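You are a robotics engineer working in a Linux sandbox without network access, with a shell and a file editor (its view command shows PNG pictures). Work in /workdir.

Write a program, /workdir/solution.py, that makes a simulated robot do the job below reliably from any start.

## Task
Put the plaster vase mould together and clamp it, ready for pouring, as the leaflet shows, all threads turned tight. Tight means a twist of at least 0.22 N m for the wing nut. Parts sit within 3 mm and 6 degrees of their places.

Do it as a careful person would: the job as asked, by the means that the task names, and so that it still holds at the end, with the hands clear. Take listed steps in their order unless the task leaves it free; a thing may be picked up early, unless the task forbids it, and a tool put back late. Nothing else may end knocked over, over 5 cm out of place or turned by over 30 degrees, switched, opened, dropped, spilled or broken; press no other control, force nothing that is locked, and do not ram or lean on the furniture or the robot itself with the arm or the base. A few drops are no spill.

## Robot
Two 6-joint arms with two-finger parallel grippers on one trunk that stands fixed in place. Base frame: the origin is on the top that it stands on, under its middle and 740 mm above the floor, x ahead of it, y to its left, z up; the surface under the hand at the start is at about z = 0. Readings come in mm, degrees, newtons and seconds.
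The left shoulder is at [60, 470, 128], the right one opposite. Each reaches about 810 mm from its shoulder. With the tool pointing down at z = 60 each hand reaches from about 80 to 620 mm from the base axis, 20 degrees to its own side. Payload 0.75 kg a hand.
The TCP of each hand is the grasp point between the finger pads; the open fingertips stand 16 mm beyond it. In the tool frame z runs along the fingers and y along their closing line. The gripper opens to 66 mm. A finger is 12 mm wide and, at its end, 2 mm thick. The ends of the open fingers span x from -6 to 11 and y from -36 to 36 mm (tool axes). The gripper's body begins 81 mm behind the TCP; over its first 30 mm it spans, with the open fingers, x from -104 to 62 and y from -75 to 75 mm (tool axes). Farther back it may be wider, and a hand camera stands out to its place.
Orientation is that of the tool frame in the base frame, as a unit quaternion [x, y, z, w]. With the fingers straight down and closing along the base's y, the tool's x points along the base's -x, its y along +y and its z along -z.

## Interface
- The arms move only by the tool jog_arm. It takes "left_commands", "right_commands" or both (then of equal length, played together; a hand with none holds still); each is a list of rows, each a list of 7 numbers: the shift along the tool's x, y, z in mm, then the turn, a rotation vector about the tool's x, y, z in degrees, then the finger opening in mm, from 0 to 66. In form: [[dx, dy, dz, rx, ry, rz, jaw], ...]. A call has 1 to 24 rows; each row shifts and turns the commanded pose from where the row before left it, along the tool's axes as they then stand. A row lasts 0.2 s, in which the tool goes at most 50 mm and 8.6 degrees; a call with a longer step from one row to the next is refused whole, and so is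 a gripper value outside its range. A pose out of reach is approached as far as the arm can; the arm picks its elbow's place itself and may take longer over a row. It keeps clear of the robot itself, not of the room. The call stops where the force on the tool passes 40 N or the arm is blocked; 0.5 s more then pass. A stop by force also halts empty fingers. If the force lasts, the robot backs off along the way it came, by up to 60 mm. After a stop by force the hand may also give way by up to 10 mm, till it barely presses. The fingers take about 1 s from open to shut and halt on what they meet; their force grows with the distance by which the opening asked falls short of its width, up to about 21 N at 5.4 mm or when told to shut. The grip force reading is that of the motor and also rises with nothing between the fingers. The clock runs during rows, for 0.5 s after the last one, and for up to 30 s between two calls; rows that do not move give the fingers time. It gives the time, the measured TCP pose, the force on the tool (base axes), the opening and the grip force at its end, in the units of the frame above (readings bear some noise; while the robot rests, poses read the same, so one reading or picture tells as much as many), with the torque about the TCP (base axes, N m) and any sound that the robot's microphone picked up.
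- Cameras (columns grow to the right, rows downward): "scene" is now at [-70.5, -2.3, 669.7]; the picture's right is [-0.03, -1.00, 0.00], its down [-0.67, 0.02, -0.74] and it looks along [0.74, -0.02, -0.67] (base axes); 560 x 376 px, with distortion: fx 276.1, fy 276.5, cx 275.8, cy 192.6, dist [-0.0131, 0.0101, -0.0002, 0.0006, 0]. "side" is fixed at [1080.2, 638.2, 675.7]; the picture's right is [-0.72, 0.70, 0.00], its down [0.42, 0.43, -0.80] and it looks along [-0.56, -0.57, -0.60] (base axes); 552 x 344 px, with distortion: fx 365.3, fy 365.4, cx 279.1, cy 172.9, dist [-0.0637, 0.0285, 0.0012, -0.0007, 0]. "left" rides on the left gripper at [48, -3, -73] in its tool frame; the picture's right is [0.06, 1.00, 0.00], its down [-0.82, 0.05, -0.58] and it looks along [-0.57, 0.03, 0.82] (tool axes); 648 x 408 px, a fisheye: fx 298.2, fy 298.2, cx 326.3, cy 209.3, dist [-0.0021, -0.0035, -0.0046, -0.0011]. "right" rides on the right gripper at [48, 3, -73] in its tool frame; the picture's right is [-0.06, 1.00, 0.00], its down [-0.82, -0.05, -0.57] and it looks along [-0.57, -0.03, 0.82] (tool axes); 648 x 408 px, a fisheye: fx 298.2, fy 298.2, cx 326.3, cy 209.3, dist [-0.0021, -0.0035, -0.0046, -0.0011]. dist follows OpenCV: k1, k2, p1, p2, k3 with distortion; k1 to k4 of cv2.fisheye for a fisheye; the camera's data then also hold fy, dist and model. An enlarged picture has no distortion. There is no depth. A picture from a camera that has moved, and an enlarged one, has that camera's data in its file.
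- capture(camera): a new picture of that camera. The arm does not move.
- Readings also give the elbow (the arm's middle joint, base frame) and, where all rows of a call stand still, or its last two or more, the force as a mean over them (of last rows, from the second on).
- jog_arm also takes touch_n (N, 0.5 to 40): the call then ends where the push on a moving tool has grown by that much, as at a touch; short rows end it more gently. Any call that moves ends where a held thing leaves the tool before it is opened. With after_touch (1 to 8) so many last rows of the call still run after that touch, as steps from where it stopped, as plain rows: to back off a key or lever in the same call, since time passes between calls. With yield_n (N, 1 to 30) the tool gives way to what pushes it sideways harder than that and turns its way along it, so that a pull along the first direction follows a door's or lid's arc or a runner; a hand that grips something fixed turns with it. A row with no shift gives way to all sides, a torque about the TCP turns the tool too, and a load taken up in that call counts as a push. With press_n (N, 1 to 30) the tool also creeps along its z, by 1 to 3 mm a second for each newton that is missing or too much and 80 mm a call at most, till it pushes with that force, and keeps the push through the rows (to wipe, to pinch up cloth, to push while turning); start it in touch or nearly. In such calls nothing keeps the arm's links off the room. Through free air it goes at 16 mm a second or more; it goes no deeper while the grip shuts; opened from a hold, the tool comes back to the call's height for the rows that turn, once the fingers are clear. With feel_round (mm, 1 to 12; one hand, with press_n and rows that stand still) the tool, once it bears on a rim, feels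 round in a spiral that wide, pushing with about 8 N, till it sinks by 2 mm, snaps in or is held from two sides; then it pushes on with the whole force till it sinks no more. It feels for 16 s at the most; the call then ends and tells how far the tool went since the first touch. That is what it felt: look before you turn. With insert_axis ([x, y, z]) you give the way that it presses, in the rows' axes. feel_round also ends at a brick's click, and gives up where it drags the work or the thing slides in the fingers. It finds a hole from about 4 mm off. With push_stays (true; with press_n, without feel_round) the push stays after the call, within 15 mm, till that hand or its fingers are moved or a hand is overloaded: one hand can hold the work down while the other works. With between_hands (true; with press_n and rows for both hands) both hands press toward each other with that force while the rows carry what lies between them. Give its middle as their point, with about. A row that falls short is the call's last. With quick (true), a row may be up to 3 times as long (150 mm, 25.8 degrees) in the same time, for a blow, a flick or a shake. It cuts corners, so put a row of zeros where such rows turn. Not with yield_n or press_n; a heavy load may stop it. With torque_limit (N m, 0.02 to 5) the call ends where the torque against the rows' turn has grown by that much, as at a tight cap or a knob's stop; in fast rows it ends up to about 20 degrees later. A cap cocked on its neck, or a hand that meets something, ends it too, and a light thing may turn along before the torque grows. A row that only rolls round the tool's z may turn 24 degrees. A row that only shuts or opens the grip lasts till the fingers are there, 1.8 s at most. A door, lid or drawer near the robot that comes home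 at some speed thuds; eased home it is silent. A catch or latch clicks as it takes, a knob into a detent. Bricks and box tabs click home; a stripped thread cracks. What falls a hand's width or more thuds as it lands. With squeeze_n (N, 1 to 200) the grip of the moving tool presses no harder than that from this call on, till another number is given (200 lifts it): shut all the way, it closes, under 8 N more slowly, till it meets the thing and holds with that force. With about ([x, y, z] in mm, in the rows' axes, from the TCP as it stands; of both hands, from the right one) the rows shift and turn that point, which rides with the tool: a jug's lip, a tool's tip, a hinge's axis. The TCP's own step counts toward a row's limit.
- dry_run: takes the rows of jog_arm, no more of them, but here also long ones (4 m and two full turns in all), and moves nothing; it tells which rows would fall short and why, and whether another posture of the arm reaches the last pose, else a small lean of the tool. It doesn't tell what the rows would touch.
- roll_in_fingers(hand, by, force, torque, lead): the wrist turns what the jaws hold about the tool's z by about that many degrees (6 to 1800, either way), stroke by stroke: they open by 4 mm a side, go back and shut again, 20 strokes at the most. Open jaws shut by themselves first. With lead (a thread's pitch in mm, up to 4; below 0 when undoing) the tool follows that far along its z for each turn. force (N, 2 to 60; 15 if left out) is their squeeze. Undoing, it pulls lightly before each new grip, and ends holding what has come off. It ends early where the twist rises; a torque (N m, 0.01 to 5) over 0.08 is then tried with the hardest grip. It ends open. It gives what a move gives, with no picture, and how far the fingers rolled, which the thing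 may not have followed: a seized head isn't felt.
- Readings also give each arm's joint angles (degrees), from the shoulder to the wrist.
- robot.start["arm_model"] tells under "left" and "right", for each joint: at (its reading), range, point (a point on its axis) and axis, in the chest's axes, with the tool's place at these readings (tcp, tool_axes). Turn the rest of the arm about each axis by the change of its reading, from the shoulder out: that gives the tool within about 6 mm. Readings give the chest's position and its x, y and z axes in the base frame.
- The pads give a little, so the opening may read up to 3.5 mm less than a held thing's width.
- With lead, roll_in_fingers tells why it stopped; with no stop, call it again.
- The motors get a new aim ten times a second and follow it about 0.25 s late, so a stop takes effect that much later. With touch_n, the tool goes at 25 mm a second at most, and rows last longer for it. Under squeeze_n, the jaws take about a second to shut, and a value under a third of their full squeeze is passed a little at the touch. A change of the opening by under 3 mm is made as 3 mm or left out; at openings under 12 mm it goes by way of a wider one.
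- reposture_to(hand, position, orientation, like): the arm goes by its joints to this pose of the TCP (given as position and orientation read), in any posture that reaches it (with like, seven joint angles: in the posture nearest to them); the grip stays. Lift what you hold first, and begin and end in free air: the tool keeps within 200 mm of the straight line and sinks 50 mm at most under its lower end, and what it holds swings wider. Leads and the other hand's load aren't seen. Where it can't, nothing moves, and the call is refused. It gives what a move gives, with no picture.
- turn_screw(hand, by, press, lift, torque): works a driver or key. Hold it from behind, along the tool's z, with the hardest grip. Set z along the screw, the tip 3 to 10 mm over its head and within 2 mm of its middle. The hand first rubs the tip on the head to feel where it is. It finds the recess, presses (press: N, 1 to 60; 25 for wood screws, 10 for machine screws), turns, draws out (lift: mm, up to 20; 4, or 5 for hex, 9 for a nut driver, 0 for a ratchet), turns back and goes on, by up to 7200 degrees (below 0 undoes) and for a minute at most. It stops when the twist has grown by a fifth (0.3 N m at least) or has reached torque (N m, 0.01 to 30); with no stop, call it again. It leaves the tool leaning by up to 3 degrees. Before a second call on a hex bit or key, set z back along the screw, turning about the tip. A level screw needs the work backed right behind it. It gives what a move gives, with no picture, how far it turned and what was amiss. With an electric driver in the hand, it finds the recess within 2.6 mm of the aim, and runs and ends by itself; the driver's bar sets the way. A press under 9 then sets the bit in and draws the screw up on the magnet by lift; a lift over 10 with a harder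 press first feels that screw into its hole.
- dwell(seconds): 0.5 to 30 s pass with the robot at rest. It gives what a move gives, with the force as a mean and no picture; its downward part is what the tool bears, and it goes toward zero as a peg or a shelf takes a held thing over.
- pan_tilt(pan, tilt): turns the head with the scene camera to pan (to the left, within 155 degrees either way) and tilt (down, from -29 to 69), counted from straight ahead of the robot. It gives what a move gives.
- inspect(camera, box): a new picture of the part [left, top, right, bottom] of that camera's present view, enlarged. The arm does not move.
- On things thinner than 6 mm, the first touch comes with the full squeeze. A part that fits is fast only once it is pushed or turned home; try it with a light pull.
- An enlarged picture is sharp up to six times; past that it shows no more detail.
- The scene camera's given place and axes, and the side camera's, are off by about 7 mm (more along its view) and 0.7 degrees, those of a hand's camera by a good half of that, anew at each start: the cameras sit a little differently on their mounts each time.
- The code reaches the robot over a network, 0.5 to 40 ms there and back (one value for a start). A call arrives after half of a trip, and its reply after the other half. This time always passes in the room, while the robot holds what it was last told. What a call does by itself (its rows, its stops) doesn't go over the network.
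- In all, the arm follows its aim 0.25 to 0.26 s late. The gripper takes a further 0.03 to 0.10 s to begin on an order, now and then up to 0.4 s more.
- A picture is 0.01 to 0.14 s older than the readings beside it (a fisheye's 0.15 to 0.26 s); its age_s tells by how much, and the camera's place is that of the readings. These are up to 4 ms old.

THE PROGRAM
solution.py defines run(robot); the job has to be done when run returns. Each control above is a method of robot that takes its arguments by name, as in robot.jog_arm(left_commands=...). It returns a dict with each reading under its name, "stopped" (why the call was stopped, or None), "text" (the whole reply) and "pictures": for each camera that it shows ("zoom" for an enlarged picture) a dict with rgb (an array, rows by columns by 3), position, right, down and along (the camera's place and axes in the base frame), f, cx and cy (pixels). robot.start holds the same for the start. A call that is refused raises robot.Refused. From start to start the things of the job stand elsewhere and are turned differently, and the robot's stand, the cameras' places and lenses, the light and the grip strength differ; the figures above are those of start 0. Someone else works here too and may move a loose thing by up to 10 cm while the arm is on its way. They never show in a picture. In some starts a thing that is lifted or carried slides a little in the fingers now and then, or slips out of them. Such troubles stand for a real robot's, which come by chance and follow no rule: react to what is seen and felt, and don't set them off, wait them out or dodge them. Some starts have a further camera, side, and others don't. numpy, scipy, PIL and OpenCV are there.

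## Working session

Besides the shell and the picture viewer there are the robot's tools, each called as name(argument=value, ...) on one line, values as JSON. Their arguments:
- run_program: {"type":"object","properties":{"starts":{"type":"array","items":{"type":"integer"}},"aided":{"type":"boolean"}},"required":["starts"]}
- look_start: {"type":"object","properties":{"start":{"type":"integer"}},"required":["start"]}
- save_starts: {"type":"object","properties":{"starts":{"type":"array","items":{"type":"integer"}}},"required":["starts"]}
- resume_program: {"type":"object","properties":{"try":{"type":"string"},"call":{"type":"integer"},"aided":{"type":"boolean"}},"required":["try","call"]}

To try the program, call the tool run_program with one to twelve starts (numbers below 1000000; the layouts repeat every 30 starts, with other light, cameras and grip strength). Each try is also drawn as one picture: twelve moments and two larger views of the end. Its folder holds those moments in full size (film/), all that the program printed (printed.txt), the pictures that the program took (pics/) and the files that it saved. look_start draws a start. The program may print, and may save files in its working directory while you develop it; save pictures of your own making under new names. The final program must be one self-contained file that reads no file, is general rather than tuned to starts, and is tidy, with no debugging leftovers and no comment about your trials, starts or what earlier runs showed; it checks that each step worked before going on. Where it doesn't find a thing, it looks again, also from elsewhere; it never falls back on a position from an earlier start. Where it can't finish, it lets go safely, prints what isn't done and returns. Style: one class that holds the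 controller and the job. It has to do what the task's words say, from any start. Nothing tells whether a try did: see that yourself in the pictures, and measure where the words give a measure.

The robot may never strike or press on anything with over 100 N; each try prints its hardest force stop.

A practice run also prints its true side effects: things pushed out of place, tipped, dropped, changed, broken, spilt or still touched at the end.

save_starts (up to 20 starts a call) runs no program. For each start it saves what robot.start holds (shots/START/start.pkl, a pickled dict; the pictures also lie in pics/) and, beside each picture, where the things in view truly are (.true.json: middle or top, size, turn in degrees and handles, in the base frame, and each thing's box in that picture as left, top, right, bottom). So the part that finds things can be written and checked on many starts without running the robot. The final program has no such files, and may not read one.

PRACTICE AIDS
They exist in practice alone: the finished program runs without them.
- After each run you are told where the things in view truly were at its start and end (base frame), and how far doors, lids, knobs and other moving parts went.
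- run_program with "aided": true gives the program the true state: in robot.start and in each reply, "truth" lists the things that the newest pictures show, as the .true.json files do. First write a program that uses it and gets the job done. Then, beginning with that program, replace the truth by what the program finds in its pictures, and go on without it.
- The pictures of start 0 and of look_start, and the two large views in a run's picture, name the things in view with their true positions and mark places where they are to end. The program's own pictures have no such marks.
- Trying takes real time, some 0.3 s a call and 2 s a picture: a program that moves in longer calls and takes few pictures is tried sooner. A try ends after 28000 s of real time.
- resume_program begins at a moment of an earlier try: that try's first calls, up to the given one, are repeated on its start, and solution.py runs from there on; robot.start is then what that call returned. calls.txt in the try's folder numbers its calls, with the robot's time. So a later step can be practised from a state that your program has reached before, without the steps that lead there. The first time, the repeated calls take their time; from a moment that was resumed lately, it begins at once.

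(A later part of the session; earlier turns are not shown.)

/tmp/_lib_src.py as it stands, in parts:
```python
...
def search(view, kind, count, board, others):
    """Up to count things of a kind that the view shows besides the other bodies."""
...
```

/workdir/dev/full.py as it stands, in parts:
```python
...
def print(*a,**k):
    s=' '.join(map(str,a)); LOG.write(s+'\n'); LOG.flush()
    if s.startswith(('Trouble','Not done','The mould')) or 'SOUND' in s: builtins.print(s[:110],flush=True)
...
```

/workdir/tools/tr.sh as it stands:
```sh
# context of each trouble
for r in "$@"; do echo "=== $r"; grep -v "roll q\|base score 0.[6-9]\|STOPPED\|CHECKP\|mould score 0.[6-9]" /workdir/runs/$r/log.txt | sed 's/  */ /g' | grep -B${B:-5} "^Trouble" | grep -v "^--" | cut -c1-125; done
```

run_program(starts=[112,113,115,116,117,118,120,140,128,122,124,126])

```text
start 112: the program ran to its end; ended at 1322 s after 841 calls; force stops 0; side effects: none; picture: runs/062_start112/film.png
truly, at the start (base frame, mm): mould base middle [425.0, 20.0, 81.0], turned 90.0 degrees; plaster mould side middle [371.0, -334.0, 50.0], turned -180.0 degrees; plaster mould side middle [319.0, -62.0, 50.0], turned 161.0 degrees; plaster mould side middle [508.0, -167.0, 50.0], turned -143.0 degrees; plaster mould side middle [489.0, -344.0, 50.0], turned -24.0 degrees; mould hoop middle [567.0, 237.0, 20.0], turned 89.0 degrees; plaster mould collar middle [566.0, 364.0, 21.0], turned -87.0 degrees; wooden yoke middle [330.0, 290.0, 29.0], turned 90.0 degrees; slip funnel middle [432.0, 418.0, 39.0], turned -79.0 degrees; wing nut middle [429.0, 172.0, 21.0], turned -161.0 degrees; wing nut middle [367.0, 454.0, 8.0], turned -8.0 degrees; vase mould leaflet middle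 [164.0, 37.0, 133.0], turned 92.0 degrees; mould ware board middle [455.0, 20.0, 16.0], turned 90.0 degrees
truly, at the end (base frame, mm): mould base middle [415.0, -14.0, 81.0], turned 94.0 degrees; plaster mould side middle [413.0, 18.0, 78.0], turned 94.0 degrees; plaster mould side middle [449.0, -12.0, 78.0], turned 4.0 degrees; plaster mould side middle [382.0, -17.0, 78.0], turned -175.0 degrees; plaster mould side middle [418.0, -48.0, 78.0], turned -84.0 degrees; mould hoop middle [415.0, -15.0, 80.0], turned 94.0 degrees; plaster mould collar middle [415.0, -15.0, 119.0], turned -86.0 degrees; wooden yoke middle [416.0, -15.0, 133.0], turned -86.0 degrees; slip funnel middle [416.0, -15.0, 147.0], turned 50.0 degrees; wing nut middle [410.0, 63.0, 149.0], turned -116.0 degrees; wing nut middle [421.0, -92.0, 149.0], turned 177.0 degrees
Trouble: the left arm hasn't got to where it was sent.
The mould is together and clamped.

start 113: the program ran to its end; ended at 1305 s after 837 calls; force stops 0; side effects: none; picture: runs/062_start113/film.png
truly, at the start (base frame, mm): mould base middle [429.0, 38.0, 81.0], turned -154.0 degrees; plaster mould side middle [587.0, 45.0, 50.0], turned 2.0 degrees; plaster mould side middle [431.0, -175.0, 50.0], turned -42.0 degrees; plaster mould side middle [252.0, -247.0, 18.0], turned 21.0 degrees; plaster mould side middle [312.0, -154.0, 50.0], turned 2.0 degrees; mould hoop middle [589.0, 256.0, 20.0], turned 105.0 degrees; plaster mould collar middle [530.0, 389.0, 21.0], turned 91.0 degrees; wooden yoke middle [331.0, 319.0, 29.0], turned 91.0 degrees; slip funnel middle [415.0, 396.0, 41.0], turned 91.0 degrees; wing nut middle [553.0, 164.0, 21.0], turned 175.0 degrees; wing nut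 middle [526.0, 485.0, 10.0], turned -89.0 degrees; vase mould leaflet middle [163.0, 65.0, 133.0], turned 89.0 degrees; mould ware board middle [463.0, 53.0, 16.0], turned 91.0 degrees
truly, at the end (base frame, mm): mould base middle [382.0, 20.0, 81.0], turned -109.0 degrees; plaster mould side middle [393.0, 51.0, 78.0], turned 71.0 degrees; plaster mould side middle [371.0, -12.0, 78.0], turned -108.0 degrees; plaster mould side middle [350.0, 30.0, 78.0], turned 161.0 degrees; plaster mould side middle [413.0, 9.0, 78.0], turned -19.0 degrees; mould hoop middle [382.0, 19.0, 80.0], turned 72.0 degrees; plaster mould collar middle [382.0, 19.0, 119.0], turned 161.0 degrees; wooden yoke middle [381.0, 19.0, 133.0], turned -109.0 degrees; slip funnel middle [381.0, 18.0, 147.0], turned -173.0 degrees; wing nut middle [407.0, 94.0, 149.0], turned -98.0 degrees; wing nut middle [356.0, -54.0, 149.0], turned 168.0 degrees
The mould is together and clamped.

start 115: the program ran to its end; ended at 1371 s after 936 calls; force stops 1, the hardest at 40 N; side effects: none; picture: runs/062_start115/film.png
truly, at the start (base frame, mm): mould base middle [425.0, -80.0, 81.0], turned 90.0 degrees; plaster mould side middle [437.0, -479.0, 50.0], turned -99.0 degrees; plaster mould side middle [615.0, -203.0, 50.0], turned -12.0 degrees; plaster mould side middle [375.0, -399.0, 50.0], turned 145.0 degrees; plaster mould side middle [529.0, -455.0, 50.0], turned 91.0 degrees; mould hoop middle [595.0, -30.0, 20.0], turned -50.0 degrees; plaster mould collar middle [544.0, 318.0, 21.0], turned 82.0 degrees; wooden yoke middle [330.0, 190.0, 29.0], turned 90.0 degrees; slip funnel middle [437.0, 308.0, 39.0], turned -31.0 degrees; wing nut middle [315.0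, -29.0, 21.0], turned -8.0 degrees; wing nut middle [469.0, 96.0, 21.0], turned 57.0 degrees; vase mould leaflet middle [170.0, -80.0, 133.0], turned 90.0 degrees; mould ware board middle [455.0, -80.0, 16.0], turned 90.0 degrees
truly, at the end (base frame, mm): mould base middle [384.0, -43.0, 81.0], turned 94.0 degrees; plaster mould side middle [382.0, -10.0, 78.0], turned 94.0 degrees; plaster mould side middle [351.0, -46.0, 78.0], turned -176.0 degrees; plaster mould side middle [418.0, -41.0, 78.0], turned 4.0 degrees; plaster mould side middle [386.0, -77.0, 78.0], turned -85.0 degrees; mould hoop middle [385.0, -44.0, 80.0], turned -85.0 degrees; plaster mould collar middle [384.0, -43.0, 119.0], turned 94.0 degrees; wooden yoke middle [385.0, -44.0, 133.0], turned 94.0 degrees; slip funnel middle [385.0, -43.0, 147.0], turned 91.0 degrees; wing nut middle [390.0, -121.0, 149.0], turned 169.0 degrees; wing nut middle [378.0, 34.0, 149.0], turned 70.0 degrees
Trouble: the right arm hasn't got to where it was sent.
The mould is together and clamped.

start 116: the program ran to its end; ended at 1314 s after 861 calls; force stops 0; side effects: none; picture: runs/062_start116/film.png
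truly, at the start (base frame, mm): mould base middle [385.0, -148.0, 81.0], turned 80.0 degrees; plaster mould side middle [509.0, -469.0, 50.0], turned -169.0 degrees; plaster mould side middle [350.0, -500.0, 50.0], turned 10.0 degrees; plaster mould side middle [564.0, -225.0, 50.0], turned 6.0 degrees; plaster mould side middle [522.0, -346.0, 50.0], turned 147.0 degrees; mould hoop middle [517.0, 45.0, 20.0], turned 0.0 degrees; plaster mould collar middle [566.0, 284.0, 21.0], turned 149.0 degrees; wooden yoke middle [327.0, 164.0, 29.0], turned 90.0 degrees; slip funnel middle [397.0, 276.0, 40.0], turned -24.0 degrees; wing nut middle [422.0, 52.0, 20.0], turned 45.0 degrees; wing nut middle [614.0, 113.0, 20.0], turned 163.0 degrees; vase mould leaflet middle [163.0, -106.0, 133.0], turned 91.0 degrees; mould ware board middle [452.0, -106.0, 16.0], turned 90.0 degrees
truly, at the end (base frame, mm): mould base middle [354.0, -42.0, 81.0], turned 95.0 degrees; plaster mould side middle [351.0, -10.0, 78.0], turned 95.0 degrees; plaster mould side middle [357.0, -76.0, 78.0], turned -85.0 degrees; plaster mould side middle [321.0, -46.0, 78.0], turned -175.0 degrees; plaster mould side middle [387.0, -40.0, 78.0], turned 5.0 degrees; mould hoop middle [355.0, -43.0, 80.0], turned -85.0 degrees; plaster mould collar middle [354.0, -43.0, 119.0], turned -175.0 degrees; wooden yoke middle [354.0, -43.0, 133.0], turned 95.0 degrees; slip funnel middle [354.0, -43.0, 147.0], turned 134.0 degrees; wing nut middle [347.0, 35.0, 149.0], turned 72.0 degrees; wing nut middle [360.0, -120.0, 149.0], turned -179.0 degrees
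The mould is together and clamped.

start 117: the program ran to its end; ended at 1380 s after 912 calls; force stops 0; side effects: none; picture: runs/062_start117/film.png
truly, at the start (base frame, mm): mould base middle [395.0, -42.0, 81.0], turned 113.0 degrees; plaster mould side middle [539.0, -200.0, 50.0], turned -168.0 degrees; plaster mould side middle [568.0, -297.0, 50.0], turned 89.0 degrees; plaster mould side middle [418.0, -260.0, 50.0], turned 74.0 degrees; plaster mould side middle [310.0, -237.0, 50.0], turned 3.0 degrees; mould hoop middle [540.0, 171.0, 20.0], turned 89.0 degrees; plaster mould collar middle [586.0, 296.0, 21.0], turned 163.0 degrees; wooden yoke middle [342.0, 246.0, 29.0], turned 89.0 degrees; slip funnel middle [441.0, 372.0, 39.0], turned -46.0 degrees; wing nut middle [603.0, -28.0, 21.0], turned -173.0 degrees; wing nut middle [604.0, 30.0, 21.0], turned -154.0 degrees; vase mould leaflet middle [169.0, -106.0, 133.0], turned 91.0 degrees; mould ware board middle [460.0, -27.0, 16.0], turned 89.0 degrees
truly, at the end (base frame, mm): mould base middle [381.0, -5.0, 81.0], turned 102.0 degrees; plaster mould side middle [348.0, -12.0, 78.0], turned -168.0 degrees; plaster mould side middle [374.0, 27.0, 78.0], turned 102.0 degrees; plaster mould side middle [388.0, -38.0, 78.0], turned -79.0 degrees; plaster mould side middle [414.0, 1.0, 78.0], turned 12.0 degrees; mould hoop middle [381.0, -6.0, 80.0], turned 102.0 degrees; plaster mould collar middle [381.0, -6.0, 119.0], turned 102.0 degrees; wooden yoke middle [380.0, -5.0, 133.0], turned -78.0 degrees; slip funnel middle [380.0, -5.0, 147.0], turned 27.0 degrees; wing nut middle [397.0, -82.0, 149.0], turned -29.0 degrees; wing nut middle [365.0, 71.0, 149.0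], turned 69.0 degrees
Trouble: the fingers have not closed on the thing.
Trouble: the right arm was stopped: stopped in row 6 (right hand): the held thing left the tool; the commanded
The mould is together and clamped.

start 118: the program ran to its end; ended at 1348 s after 880 calls; force stops 0; side effects: none; picture: runs/062_start118/film.png
truly, at the start (base frame, mm): mould base middle [427.0, -11.0, 81.0], turned 91.0 degrees; plaster mould side middle [599.0, -23.0, 50.0], turned -134.0 degrees; plaster mould side middle [606.0, -335.0, 50.0], turned -76.0 degrees; plaster mould side middle [435.0, -234.0, 50.0], turned 40.0 degrees; plaster mould side middle [348.0, -323.0, 50.0], turned -64.0 degrees; mould hoop middle [446.0, 172.0, 20.0], turned 101.0 degrees; plaster mould collar middle [606.0, 348.0, 21.0], turned -4.0 degrees; wooden yoke middle [327.0, 257.0, 29.0], turned 91.0 degrees; slip funnel middle [455.0, 331.0, 39.0], turned 141.0 degrees; wing nut middle [608.0, -97.0, 21.0], turned -151.0 degrees; wing nut middle [599.0, 109.0, 21.0], turned 165.0 degrees; vase mould leaflet middle [167.0, 3.0, 133.0], turned 89.0 degrees; mould ware board middle [457.0, -11.0, 16.0], turned 91.0 degrees
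truly, at the end (base frame, mm): mould base middle [405.0, 4.0, 81.0], turned 104.0 degrees; plaster mould side middle [373.0, -5.0, 78.0], turned -166.0 degrees; plaster mould side middle [397.0, 36.0, 78.0], turned 104.0 degrees; plaster mould side middle [438.0, 12.0, 78.0], turned 15.0 degrees; plaster mould side middle [414.0, -28.0, 78.0], turned -75.0 degrees; mould hoop middle [406.0, 4.0, 80.0], turned -75.0 degrees; plaster mould collar middle [405.0, 4.0, 119.0], turned 14.0 degrees; wooden yoke middle [406.0, 3.0, 133.0], turned -76.0 degrees; slip funnel middle [406.0, 3.0, 147.0], turned 8.0 degrees; wing nut middle [424.0, -72.0, 149.0], turned -179.0 degrees; wing nut middle [386.0, 80.0, 149.0], turned 72.0 degrees
The mould is together and clamped.

start 120: the program ran to its end; ended at 1425 s after 943 calls; force stops 0; side effects: none; picture: runs/062_start120/film.png
truly, at the start (base frame, mm): mould base middle [413.0, -26.0, 81.0], turned -169.0 degrees; plaster mould side middle [348.0, -193.0, 50.0], turned -71.0 degrees; plaster mould side middle [460.0, -187.0, 50.0], turned 72.0 degrees; plaster mould side middle [609.0, -62.0, 50.0], turned -32.0 degrees; plaster mould side middle [342.0, -330.0, 50.0], turned -138.0 degrees; mould hoop middle [585.0, 166.0, 20.0], turned 107.0 degrees; plaster mould collar middle [606.0, 372.0, 21.0], turned 30.0 degrees; wooden yoke middle [331.0, 257.0, 29.0], turned 91.0 degrees; slip funnel middle [416.0, 286.0, 39.0], turned 37.0 degrees; wing nut middle [611.0, 8.0, 21.0], turned -176.0 degrees; wing nut middle [473.0, 158.0, 21.0], turned -59.0 degrees; vase mould leaflet middle [166.0, -44.0, 133.0], turned 87.0 degrees; mould ware board middle [460.0, -11.0, 16.0], turned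 91.0 degrees
truly, at the end (base frame, mm): mould base middle [388.0, 5.0, 81.0], turned -103.0 degrees; plaster mould side middle [395.0, 37.0, 78.0], turned 77.0 degrees; plaster mould side middle [380.0, -27.0, 78.0], turned -103.0 degrees; plaster mould side middle [355.0, 12.0, 78.0], turned 166.0 degrees; plaster mould side middle [420.0, -3.0, 78.0], turned -13.0 degrees; mould hoop middle [388.0, 4.0, 80.0], turned -101.0 degrees; plaster mould collar middle [387.0, 5.0, 119.0], turned -13.0 degrees; wooden yoke middle [388.0, 6.0, 133.0], turned -103.0 degrees; slip funnel middle [388.0, 5.0, 147.0], turned 143.0 degrees; wing nut middle [370.0, -71.0, 149.0], turned 2.0 degrees; wing nut middle [406.0, 81.0, 149.0], turned 73.0 degrees
Trouble: the left arm was stopped: stopped in row 15 (left hand): the held thing left the tool; the commanded 
Trouble: the left arm was stopped: stopped in row 9 (left hand): the held thing left the tool; the commanded p
Trouble: the right arm was stopped: stopped in row 5 (right hand): the held thing left the tool; the commanded
The mould is together and clamped.

start 140: the program ran to its end; ended at 1355 s after 893 calls; force stops 0; side effects: none; picture: runs/062_start140/film.png
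truly, at the start (base frame, mm): mould base middle [402.0, -48.0, 81.0], turned -92.0 degrees; plaster mould side middle [427.0, -403.0, 50.0], turned -107.0 degrees; plaster mould side middle [430.0, -224.0, 50.0], turned 34.0 degrees; plaster mould side middle [589.0, -431.0, 50.0], turned -76.0 degrees; plaster mould side middle [249.0, -321.0, 18.0], turned -60.0 degrees; mould hoop middle [609.0, -36.0, 20.0], turned 171.0 degrees; plaster mould collar middle [594.0, 309.0, 21.0], turned 37.0 degrees; wooden yoke middle [337.0, 236.0, 29.0], turned 91.0 degrees; slip funnel middle [423.0, 373.0, 39.0], turned -95.0 degrees; wing nut middle [413.0, 147.0, 23.0], turned 91.0 degrees; wing nut middle [473.0, 171.0, 21.0], turned 0.0 degrees; vase mould leaflet middle [181.0, 13.0, 133.0], turned 89.0 degrees; mould ware board middle [465.0, -32.0, 16.0], turned 91.0 degrees
truly, at the end (base frame, mm): mould base middle [390.0, -17.0, 81.0], turned -79.0 degrees; plaster mould side middle [396.0, -50.0, 78.0], turned -80.0 degrees; plaster mould side middle [424.0, -12.0, 78.0], turned 10.0 degrees; plaster mould side middle [384.0, 15.0, 78.0], turned 101.0 degrees; plaster mould side middle [357.0, -23.0, 78.0], turned -169.0 degrees; mould hoop middle [391.0, -17.0, 80.0], turned 101.0 degrees; plaster mould collar middle [390.0, -17.0, 119.0], turned 10.0 degrees; wooden yoke middle [391.0, -17.0, 133.0], turned -79.0 degrees; slip funnel middle [391.0, -18.0, 147.0], turned 38.0 degrees; wing nut middle [376.0, 59.0, 149.0], turned 58.0 degrees; wing nut middle [405.0, -94.0, 149.0], turned 170.0 degrees
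   SOUND thud
Trouble: the right arm was stopped: stopped in row 7 (right hand): the held thing left the tool; the commanded
The mould is together and clamped.

start 128: the program ran to its end; ended at 1401 s after 904 calls; force stops 0; side effects: none; picture: runs/062_start128/film.png
truly, at the start (base frame, mm): mould base middle [413.0, -33.0, 81.0], turned 157.0 degrees; plaster mould side middle [474.0, -378.0, 50.0], turned -73.0 degrees; plaster mould side middle [574.0, -132.0, 50.0], turned -7.0 degrees; plaster mould side middle [521.0, -229.0, 50.0], turned -85.0 degrees; plaster mould side middle [358.0, -373.0, 50.0], turned 15.0 degrees; mould hoop middle [543.0, 186.0, 20.0], turned 45.0 degrees; plaster mould collar middle [530.0, 355.0, 21.0], turned 90.0 degrees; wooden yoke middle [330.0, 290.0, 29.0], turned 90.0 degrees; slip funnel middle [415.0, 365.0, 41.0], turned 90.0 degrees; wing nut middle [610.0, 319.0, 21.0], turned 71.0 degrees; wing nut middle [454.0, 452.0, 9.0], turned 73.0 degrees; vase mould leaflet middle [170.0, 10.0, 133.0], turned 89.0 degrees; mould ware board middle [455.0, 20.0, 16.0], turned 90.0 degrees
truly, at the end (base frame, mm): mould base middle [385.0, -5.0, 81.0], turned 106.0 degrees; plaster mould side middle [417.0, 3.0, 78.0], turned 16.0 degrees; plaster mould side middle [376.0, 26.0, 78.0], turned 106.0 degrees; plaster mould side middle [353.0, -15.0, 78.0], turned -164.0 degrees; plaster mould side middle [394.0, -38.0, 78.0], turned -74.0 degrees; mould hoop middle [386.0, -6.0, 80.0], turned 107.0 degrees; plaster mould collar middle [385.0, -6.0, 119.0], turned -74.0 degrees; wooden yoke middle [385.0, -6.0, 133.0], turned -74.0 degrees; slip funnel middle [385.0, -6.0, 147.0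], turned 171.0 degrees; wing nut middle [407.0, -80.0, 149.0], turned 178.0 degrees; wing nut middle [363.0, 69.0, 149.0], turned 81.0 degrees
Trouble: the left hand's camera doesn't find the base.
The mould is together and clamped.

start 122: the program ran to its end; ended at 1554 s after 1058 calls; force stops 0; side effects: none; picture: runs/062_start122/film.png
truly, at the start (base frame, mm): mould base middle [425.0, -80.0, 81.0], turned 90.0 degrees; plaster mould side middle [401.0, -373.0, 50.0], turned 16.0 degrees; plaster mould side middle [561.0, -196.0, 50.0], turned -117.0 degrees; plaster mould side middle [579.0, -374.0, 50.0], turned 59.0 degrees; plaster mould side middle [586.0, -447.0, 50.0], turned 80.0 degrees; mould hoop middle [530.0, 120.0, 20.0], turned 90.0 degrees; plaster mould collar middle [563.0, 308.0, 21.0], turned -79.0 degrees; wooden yoke middle [330.0, 190.0, 29.0], turned 90.0 degrees; slip funnel middle [411.0, 202.0, 39.0], turned -36.0 degrees; wing nut middle [405.0, 100.0, 23.0], turned 90.0 degrees; wing nut middle [300.0, -36.0, 21.0], turned 20.0 degrees; vase mould leaflet middle [169.0, -67.0, 133.0], turned 90.0 degrees; mould ware board middle [455.0, -80.0, 16.0], turned 90.0 degrees
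truly, at the end (base frame, mm): mould base middle [403.0, -30.0, 81.0], turned 97.0 degrees; plaster mould side middle [407.0, -63.0, 78.0], turned -83.0 degrees; plaster mould side middle [436.0, -26.0, 78.0], turned 7.0 degrees; plaster mould side middle [399.0, 3.0, 78.0], turned 97.0 degrees; plaster mould side middle [370.0, -34.0, 78.0], turned -173.0 degrees; mould hoop middle [403.0, -30.0, 80.0], turned 94.0 degrees; plaster mould collar middle [403.0, -30.0, 119.0], turned -84.0 degrees; wooden yoke middle [403.0, -30.0, 133.0], turned 97.0 degrees; slip funnel middle [404.0, -31.0, 147.0], turned 66.0 degrees; wing nut middle [393.0, 48.0, 149.0], turned 65.0 degrees; wing nut middle [412.0, -107.0, 149.0], turned 21.0 degrees
Trouble: the right arm hasn't got to where it was sent.
Trouble: the collar isn't seen in the hand.
Trouble: the mould isn't where it was.
Trouble: the nut has turned in the fingers.
The mould is together and clamped.

start 124: the program ran to its end; ended at 1300 s after 838 calls; force stops 0; side effects: none; picture: runs/062_start124/film.png
truly, at the start (base frame, mm): mould base middle [419.0, -22.0, 81.0], turned -153.0 degrees; plaster mould side middle [507.0, -383.0, 50.0], turned 67.0 degrees; plaster mould side middle [574.0, -287.0, 50.0], turned 91.0 degrees; plaster mould side middle [608.0, -25.0, 50.0], turned -163.0 degrees; plaster mould side middle [403.0, -318.0, 50.0], turned 179.0 degrees; mould hoop middle [461.0, 216.0, 20.0], turned -10.0 degrees; plaster mould collar middle [601.0, 378.0, 21.0], turned 130.0 degrees; wooden yoke middle [329.0, 285.0, 29.0], turned 90.0 degrees; slip funnel middle [414.0, 360.0, 41.0], turned 90.0 degrees; wing nut middle [600.0, 114.0, 21.0], turned -86.0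 degrees; wing nut middle [269.0, 365.0, 7.0], turned -73.0 degrees; vase mould leaflet middle [163.0, 7.0, 133.0], turned 89.0 degrees; mould ware board middle [452.0, 15.0, 16.0], turned 90.0 degrees
truly, at the end (base frame, mm): mould base middle [367.0, 13.0, 81.0], turned -97.0 degrees; plaster mould side middle [400.0, 9.0, 78.0], turned -7.0 degrees; plaster mould side middle [370.0, 46.0, 78.0], turned 83.0 degrees; plaster mould side middle [333.0, 17.0, 78.0], turned 173.0 degrees; plaster mould side middle [363.0, -21.0, 78.0], turned -96.0 degrees; mould hoop middle [367.0, 12.0, 80.0], turned 84.0 degrees; plaster mould collar middle [366.0, 12.0, 119.0], turned 83.0 degrees; wooden yoke middle [366.0, 12.0, 133.0], turned -97.0 degrees; slip funnel middle [366.0, 12.0, 147.0], turned 175.0 degrees; wing nut middle [375.0, 91.0, 149.0], turned 85.0 degrees; wing nut middle [358.0, -64.0, 149.0], turned -177.0 degrees
The mould is together and clamped.

start 126: the program ran to its end; ended at 1603 s after 1073 calls; force stops 0; side effects: none; picture: runs/062_start126/film.png
truly, at the start (base frame, mm): mould base middle [541.0, -186.0, 81.0], turned 86.0 degrees; plaster mould side middle [576.0, 5.0, 50.0], turned 125.0 degrees; plaster mould side middle [487.0, -360.0, 50.0], turned 179.0 degrees; plaster mould side middle [401.0, 47.0, 50.0], turned -137.0 degrees; plaster mould side middle [360.0, -257.0, 50.0], turned 34.0 degrees; mould hoop middle [521.0, 137.0, 20.0], turned -160.0 degrees; plaster mould collar middle [587.0, 337.0, 21.0], turned -157.0 degrees; wooden yoke middle [329.0, 237.0, 29.0], turned 91.0 degrees; slip funnel middle [413.0, 314.0, 41.0], turned 91.0 degrees; wing nut middle [445.0, 397.0, 10.0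], turned -43.0 degrees; wing nut middle [307.0, 91.0, 21.0], turned -173.0 degrees; vase mould leaflet middle [166.0, -20.0, 133.0], turned 90.0 degrees; mould ware board middle [459.0, -30.0, 16.0], turned 91.0 degrees
truly, at the end (base frame, mm): mould base middle [389.0, -13.0, 81.0], turned 110.0 degrees; plaster mould side middle [358.0, -24.0, 78.0], turned -161.0 degrees; plaster mould side middle [378.0, 19.0, 78.0], turned 109.0 degrees; plaster mould side middle [420.0, -2.0, 78.0], turned 20.0 degrees; plaster mould side middle [400.0, -44.0, 78.0], turned -70.0 degrees; mould hoop middle [388.0, -12.0, 80.0], turned 110.0 degrees; plaster mould collar middle [389.0, -12.0, 119.0], turned -161.0 degrees; wooden yoke middle [389.0, -12.0, 133.0], turned -70.0 degrees; slip funnel middle [389.0, -12.0, 147.0], turned 107.0 degrees; wing nut middle [416.0, -86.0, 149.0], turned -11.0 degrees; wing nut middle [362.0, 60.0, 149.0], turned 74.0 degrees
Trouble: the right arm hasn't got to where it was sent.
The mould is together and clamped.
```

```bash
cd /workdir; cat > tools/tq.py <<'EOF'
import glob,re,sys
for f in sorted(glob.glob(f'runs/{sys.argv[1]}_*/log.txt')):
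    out=[];
    for l in open(f):
        if 'tighten nut' in l: out.append('\n   T:')
        m=re.search(r'left ([-\d.]+)$',l.strip())
        if 'on rod' in l: out.append('[%s]'%m.group(1))
        m=re.match(r'\s+roll q (-?\d+) M (-?[\d.]+) (\w+) ([\d.]+)',l)
        if m:
            q,M,r,o=m.groups(); out.append(('!%s:'%q if r=='True' else '')+str(int(round(float(M)*100)))+('(%.0f)'%float(o) if float(o)<24 else ''))
        if 'STOPPED' in l and 'left the tool' in l and out: out.append('L')
        if l.startswith('Trouble') and out: out.append('TR')
        if 'SOUND' in l and out: out.append(l.strip())
    print(f[5:17],' '.join(out)[:900])
EOF
python3 tools/tq.py 062; B=8 sh tools/tr.sh 062_start112 062_start115 062_start122 062_start126 | cut -c1-190
```

```text
062_start112 
   T: [7.5] 8 9 9 11 [5.9] 8 11 10 12 [2.2] 8 13 11 !112:-10 27(16) 59(16) [0.6] 
   T: [7.9] 15 11 13 10 [5.8] 12 14 12 11 [3.8] 12 13 11 !99:-7 48(16) 64(17) [2.6]
062_start113 
   T: [5.9] 12 9 8 12 [4.3] 16 11 -2 12 [0.8] 9 8 11 !98:1 69(10) [1.4] 
   T: [8.1] 8 8 6 9 [6.2] 10 6 9 7 [4.1] 7 7 6 !112:-1 33(16) 60(16) [2.2]
062_start115 
   T: [7.4] 9 9 10 10 [5.5] 8 11 9 11 [3.5] 10 10 12 !103:2 8(0) 8(0) 7(0) 7(0) 11(0) 8(0) 7(0) 6(0) 8(0) 11(0) 12(0) 5(0) [1.4] 10 !106:4 58(16) [1.7] 
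   T: [7.1] 11 9 10 8 [5.6] 14 13 11 6 [2.9] 11 14 12 !99:1 11(0) 12(0) 13(0) 13(0) 12(0) 13(0) 13(0) 15(0) 13(0) 9(0) 7(0) 12(0) [2.4] 10 !101:4 45(16) 76(16) [1.3]
062_start116 
   T: [6.4] 8 14 15 13 [4.0] 14 12 12 7 [2.0] 12 11 10 !98:1 2(0) 12(0) 11(0) 10(0) 13(0) 11(0) 5(0) 10(0) 9(0) 11(0) 14(0) 9(0) [0.9] 7 !102:3 74(16) [-0.4] 
   T: [7.7] 12 15 10 7 [5.7] 10 12 10 12 [3.3] 7 10 14 !98:3 59(16) [2.4]
062_start117 
   T: [7.6] 8 9 9 7 [3.9] 11 3 13 9 [1.6] 10 10 13 !95:-5 55(10) L 8(0) 8(0) 8(0) 11(0) 8(0) 2(0) 8(0) 9(0) 12(0) 0(0) 5(0) 10(0) [-0.0] 9 !101:3 37(15) 40(16) 89(16) [-0.7] L TR 
   T: [6.3] 12 9 12 9 [4.9] 12 13 8 13 [2.6] 8 8 9 7 !-49:-1 101(13) [1.4]
062_start118 
   T: [6.3] 10 9 9 6 [4.7] 9 10 7 6 [2.5] 8 11 7 !95:-6 9(0) 9(0) 7(0) 8(0) 6(0) 8(0) 9(0) 9(0) 9(0) 5(0) 8(0) 11(0) [-0.2] 8 !98:2 40(16) 44(16) 52(16) 85(16) [0.1] 
   T: [8.0] 15 6 15 11 [5.5] 13 15 9 11 [3.2] 11 10 17 !96:-2 38(16) 67(16) [2.3]
062_start120 
   T: [7.1] 10 10 13 10 [5.3] 9 12 8 10 [2.2] 11 10 11 !94:4 33(16) 48(16) 49(16) 54(16) 51(16) 56(16) [1.0] L TR 
   T: [7.7] 8 7 9 8 [5.5] 10 9 6 8 [3.3] 10 8 8 !94:-5 34(16) 48(16) 59(16) [1.9]
062_start122 
   T: [7.2] 8 9 11 11 [4.9] 11 8 4 0 [2.6] 8 10 8 !104:9 8(0) 6(0) 12(0) 11(0) 7(0) 13(0) 6(0) 9(0) 9(0) 9(0) 10(0) 6(0) [1.4] 11 !106:3 23(16) 36(16) 50(17) 83(17) [0.4] TR 
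   T: [7.8] 8 11 11 9 [5.6] 10 12 9 13 [3.4] 11 11 10 !71:-7 60(17) [1.4]
062_start124 
   T: [6.6] 9 11 13 10 [4.5] 9 12 11 9 [1.6] 11 15 10 !95:-4 50(16) 63(16) [0.6] 
   T: [7.4] 9 14 16 10 [5.4] 10 11 9 11 [3.5] 4 11 10 !96:1 42(16) 63(16) [2.3]
062_start126 
   T: [7.8] 6 9 9 8 [5.5] 7 7 8 15 [3.0] 13 9 11 !96:-7 7(0) 10(0) 8(0) 9(0) 5(0) 10(0) 5(0) 6(0) 10(0) 10(0) 9(0) 5(0) [1.4] 8 !98:-7 47(16) 55(16) 75(17) [0.8] 
   T: [7.5] 9 13 6 9 [5.8] 11 11 11 9 [3.8] 7 10 12 !104:1 8(0) 7(0) 12(0) 13(0) 8(0) 8(0) 9(0) 9(0) 9(0) 9(0) 8(0) 12(0) [1.4] 10 !102:4 55(16) 49(16) 63(16) [1.8]
062_start128 
   T: [6.6] 12 4 9 7 [4.4] 9 9 10 5 [2.6] 10 5 13 !94:-2 34(15) 60(16) [0.4] 
   T: [7.2] 12 6 14 8 [5.6] 9 5 11 11 [3.8] 13 10 9 !97:-11 9(0) 8(0) 8(0) 8(0) 13(0) 7(0) 10(0) 8(0) 12(0) 10(0) 9(0) 9(0) [2.1] 8 !96:2 38(15) 45(16) 58(16) [2.3]
062_start140 
   T: [7.4] 9 10 12 13 [5.5] 10 10 12 9 [2.9] 8 12 10 !106:0 13(0) 12(0) 14(0) 9(0) 12(0) 12(0) 10(0) 14(0) 12(0) 9(0) 10(0) 9(0) [1.6] 15 !110:4 62(16) [1.2] L SOUND thud TR 
   T: [7.4] 11 8 10 1 [5.7] 9 10 6 12 [3.3] 8 8 12 !97:-2 24(16) 38(16) 54(16) 47(16) 56(16) [1.7]
=== 062_start112
 v1 nut score 0.52 share 0.90 moved [ 0.8 18.5 0.1 8.7 -1.5 178.1]
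 v1 nut score 0.53 share 0.81 moved [ 8. 23.2 0.4 -5.2 -9. 177. ]
 new ba(431,28,90/0) fu(436,428,-0/1) ho(572,246,89/0) yo(333,298,91/0) co(570,374,4/0) si(467,-323,-24/0) si(413,-328,-180/0
[18] calibrate left
[64] calibrate right
[117] draw_base
 pull 1 [-20. -34.6 0. ] ('left', np.float64(1.1), 15)
 closed 13.3 21.5
Trouble: the left arm hasn't got to where it was sent.
=== 062_start115
 closed 15.8 33.0
 v17 nut score 0.83 share 0.84 moved [-0.1 0. 0.7 0.6 0.5 0.5]
 plan nut right cost 0.2 n1 lean 15/15 s0 w17 at [-2. 0. 18.] from [ 323. -436.] t0 r0 to [ 326. -440. 12.] t0 0.1s
[180] set_down right 
 v18 nut score 0.84 share 0.84 moved [-0. -0. 0. 0. -0. 0.2]
[197] draw_base
 pull 1 [-56.6 56.6 0. ] ('right', np.float64(2.1), 30)
 closed 13.3 32.9
Trouble: the right arm hasn't got to where it was sent.
=== 062_start122
 v1 nut score 0.44 share 0.89 moved [-11.4 -7.5 -1.1 -1.9 6.8 -64.6]
 v1 nut score 0.52 share 0.88 moved [ -4. 7.4 1.4 -11.9 9.2 -2.4]
 new ba(433,-66,91/0) fu(416,217,-1/1) ho(536,136,91/0) yo(334,203,91/0) co(567,325,11/0) si(585,-150,-116/0) si(575,-387,60/
[18] calibrate left
[55] calibrate right
[115] draw_base
 pull 1 [-28.3 28.3 0. ] ('right', np.float64(1.9), 15)
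 closed 13.4 19.6
Trouble: the right arm hasn't got to where it was sent.
 plan collar left cost 1.1 n1 lean 15/15 s0 w26 at [25. 24. 20.] from [564. 328.] t0 r0 to [409. -15. 110.] t0 0.4s
 plan collar left cost 1.1 n1 lean 15/15 s0 w26 at [25. 24. 20.] from [564. 328.] t0 r0 to [409. -15. 110.] t0 0.4s
 v56 collar score 0.76 share 0.82 moved [-0.5 -3.8 -0.1 -0.1 -0.2 0.6]
 closed 26.5 20.1
 v57 collar score 0.22 share 0.69 moved [-0.4 -0.5 -1. -6.1 -1.6 -1. ]
 v57 collar score 0.25 share 0.71 moved [-0.6 1.6 -1.8 -2.2 -4.2 -0.5]
 v57 collar score 0.29 share 0.66 moved [-0.2 0. 0.5 -7.5 -5.7 -1. ]
 v57 collar score 0.33 share 0.69 moved [-0.1 0.8 -1.5 -1.4 -5. -1.4]
Trouble: the collar isn't seen in the hand.
[724] fit_part yoke
 plan yoke left cost 2.3 n1 lean 15/15 s0 w44 at [-35. 0. 19.] from [331. 206.] t0 r0 to [409. -15. 128.] t0 0.1s
 plan yoke left cost 2.3 n1 lean 15/15 s0 w44 at [-35. 0. 19.] from [331. 206.] t0 r0 to [409. -15. 128.] t0 0.1s
 v67 yoke score 0.92 share 0.77 moved [ 0.6 -1.2 -1. -0. 0.3 0. ]
 closed 43.2 20.3
 v68 yoke score 0.76 share 0.75 moved [ 0.1 -2.3 1.2 -0.5 -0.1 -0.1]
 plan yoke left cost 2.1 n1 lean 15/15 s0 w44 at [-33. -0. 18.] from [333. 204.] t0 r-0 to [409. -15. 128.] t0 0.0s
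 v69 yoke score 0.85 share 0.74 moved [ 0. -0. 0. -0. -0.2 0. ]
Trouble: the mould isn't where it was.
 plan nut right cost 0.1 n1 lean 0/2 s0 w17 at [ 1. 0. 18.] from [ 396. -418.] t2 r1 to [421. -95. 146.] t0 0.0s
 v97 nut score 0.82 share 0.91 moved [-0. 0.3 -0.4 1.9 -0.1 -7.2]
 settle 7 calls, left [0.5 0.5 0.9]
 press 7.8 -0>0.9
 v98 nut score 0.60 share 0.89 moved [-0.8 -0.2 -0.3 -0.4 0.8 -2.2]
 v98 nut score 0.76 share 0.87 moved [-0.7 -0.6 -0.3 -0.7 0.6 -5.8]
 misfit 3.29 [ 0.2 0.1 0.2 -0.2 -0.2 -14.8]
 v99 nut score 0.77 share 0.87 moved [ 0.2 0.1 0.2 0.3 -0.4 -0.3]
Trouble: the nut has turned in the fingers.
=== 062_start126
 v15 side score 0.82 share 0.71 moved [-0. 0. 0. 0. 0. -0.]
[162] draw_base
 pull 1 [-138.6 80. 0. ] ('right', np.float64(1.9), 15)
 closed 13.3 25.2
 new ba(450,-81,131/0)
[205] draw_base
 pull 1 [-25.9 96.6 0. ] ('right', np.float64(2.2), 30)
 closed 13.3 25.2
Trouble: the right arm hasn't got to where it was sent.
```

```bash
cd /workdir && grep -n "hasn't got" -B4 -A8 runs/062_start112/log.txt | cut -c1-200; awk '$2>=117 && $2<=160' runs/062_start112/calls.txt | tr '\n' ';'; echo; for s in 115 116 126; do grep "tighten nut\|on rod\|roll q" runs/062_start$s/log.txt | awk '/roll q/{printf "%s/%s ", $7,$NF} /on rod/{printf "\n [%s] ",$NF}' | tr -d ']' | cut -c1-330; done
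```

```text
22-[117] draw_base
23-   pull 1 [-20.  -34.6   0. ] ('left', np.float64(1.1), 15)
24-   v13 base score 0.62 share 0.88 moved [ 0.4 -0.4 -1.1 -0.  -0.5 -0.3]
25-   closed 13.3 21.5
26:Trouble: the left arm hasn't got to where it was sent.
27-   new ba(421,-7,95/0)
28-[152] fit_part side
29-   plan side right cost 1.6 n1 lean 15/15 s0 w25 at [ 28. -22.  70.] from [ 466. -327.] t0 r0 to [421.  -7.  40.] t0 0.1s
30-   plan side right cost 1.6 n1 lean 15/15 s0 w25 at [ 28. -22.  70.] from [ 412. -331.] t0 r0 to [421.  -7.  40.] t0 0.1s
31-   plan side right cost 3.2 n1 lean 19/15 s12 w25 at [ 31. -17.  71.] from [ 541. -142.] t0 r0 to [421.  -7.  40.] t0 0.1s
32-   plan side right cost 2.0 n1 lean 22/23 s0 w25 at [30. 18. 71.] from [356. -69.] t0 r0 to [421.  -7.  40.] t0 0.2s
33-   plan side right cost 1.6 n1 lean 15/15 s0 w25 at [ 28. -22.  70.] from [ 466. -327.] t0 r0 to [421.  -7.  40.] t0 0.1s
34-   v15 side score 0.58 share 0.63 moved [ 2.4 -0.2  2.5 -0.8 -0.4 -0. ]
63 117.0 s inspect;64 117.0 s inspect;65 117.0 s inspect;66 117.0 s inspect;67 117.0 s inspect;68 124.1 s jog_arm;69 125.6 s jog_arm;70 126.6 s dwell;71 126.6 s inspect;72 128.4 s jog_arm;73 129.5 s jog_arm;74 130.7 s jog_arm;75 131.8 s jog_arm;76 132.9 s jog_arm;77 133.8 s jog_arm;78 135.2 s jog_arm;79 137.3 s jog_arm;80 139.0 s jog_arm;81 139.8 s reposture_to;82 141.2 s jog_arm;83 142.3 s jog_arm;84 144.4 s jog_arm;85 149.9 s jog_arm;86 151.8 s jog_arm;87 151.8 s inspect;88 151.8 s inspect;89 151.9 s inspect;90 151.9 s inspect;91 151.9 s inspect;92 151.9 s inspect;93 151.9 s inspect;94 152.0 s inspect;95 159.5 s jog_arm;

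 [7.4 25.7/165.9 25.7/165.9 25.7/164.2 25.7/164.3 
 [5.5 25.7/164.7 25.7/166.2 25.7/168.2 25.7/169.2 
 [3.5 25.7/162.3 25.7/166.2 25.7/168.2 25.7/ 0.0/169.1 0.0/169.1 0.0/169.1 0.0/169.3 0.0/169.4 0.0/169.4 0.0/169.5 0.0/169.5 0.0/169.7 0.0/169.5 0.0/169.6 0.0/169.6 
 [1.4 25.9/160.8 25.9/161.6 15.7/161.6 
 [1.7 
 [7.1 25.9/166.5 25.9/166.1 25.9/162.8 25.9/161.4 
 [5.6 25.9/165.7 25.9/ 25.9/169.8 25.9/167.8 
 [2.9 25.9/162.9 25.9/ 25.9/167.4 26.1/168.2 0.0/167.8 0.0/167.8 0.0/167.8 0.0/168.1 0.0/168.3 0.0/168.1 0.0/166.6 0.0/166.6 0.0/166.6 0.0/170.5 0.0/170.4 0.0/172.3 
 [2.4 25.7/162.9 25.7/163.1 15.5/163.4 15.7/163.4 
 [1.3 

 [6.4 25.8/165.7 25.8/166.5 25.8/ 25.8/169.4 
 [4.0 25.8/ 25.8/ 25.8/162.7 25.8/161.9 
 [2.0 25.8/160.3 25.8/163.2 25.8/162.9 25.8/164.9 0.0/166.6 0.0/ 0.0/166.4 0.0/167.4 0.0/167.6 0.0/166.5 0.0/166.3 0.0/166.2 0.0/166.6 0.0/166.4 0.0/166.3 0.0/166.7 
 [0.9 25.8/158.3 26.1/156.4 16.5/155.1 
 [-0.4 
 [7.7 25.8/165.2 25.8/166.2 25.8/167.1 25.8/ 
 [5.7 25.8/162.5 26.1/163.4 26.1/164.6 26.4/165.4 
 [3.3 26.1/160.2 26.1/160.8 25.8/161.6 25.8/ 16.2/162.3 
 [2.4 

 [7.8 25.7/ 25.7/170.9 25.7/169.9 25.7/169.4 
 [5.5 25.7/ 25.7/167.5 26.1/ 26.1/169.5 
 [3.0 25.7/161.9 25.7/164.4 25.7/166.7 25.7/ 0.0/ 0.0/166.8 0.0/166.8 0.0/165.6 0.0/165.5 0.0/167.8 0.0/167.6 0.0/167.4 0.0/166.3 0.0/166.4 0.0/166.4 0.0/166.5 
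 [1.4 26.5/158.7 25.4/156.8 16.0/157.5 16.4/157.8 16.8/157.6 
 [0.8 
 [7.5 25.7/165.6 25.7/161.1 25.7/162.5 26.1/163.6 
 [5.8 25.7/ 25.7/166.9 25.7/168.3 25.7/167.8 
 [3.8 25.7/164.9 25.7/166.9 25.7/167.9 26.1/173.3 0.0/171.9 0.0/171.9 0.0/172.1 0.0/170.4 0.0/170.4 0.0/169.5 0.0/170.1 0.0/173.5 0.0/173.6 0.0/173.6 0.0/173.6 0.0/173.5 
 [1.4 25.7/ 25.7/ 16.4/155.1 16.4/ 16.4/155.1 
 [1.8 
```

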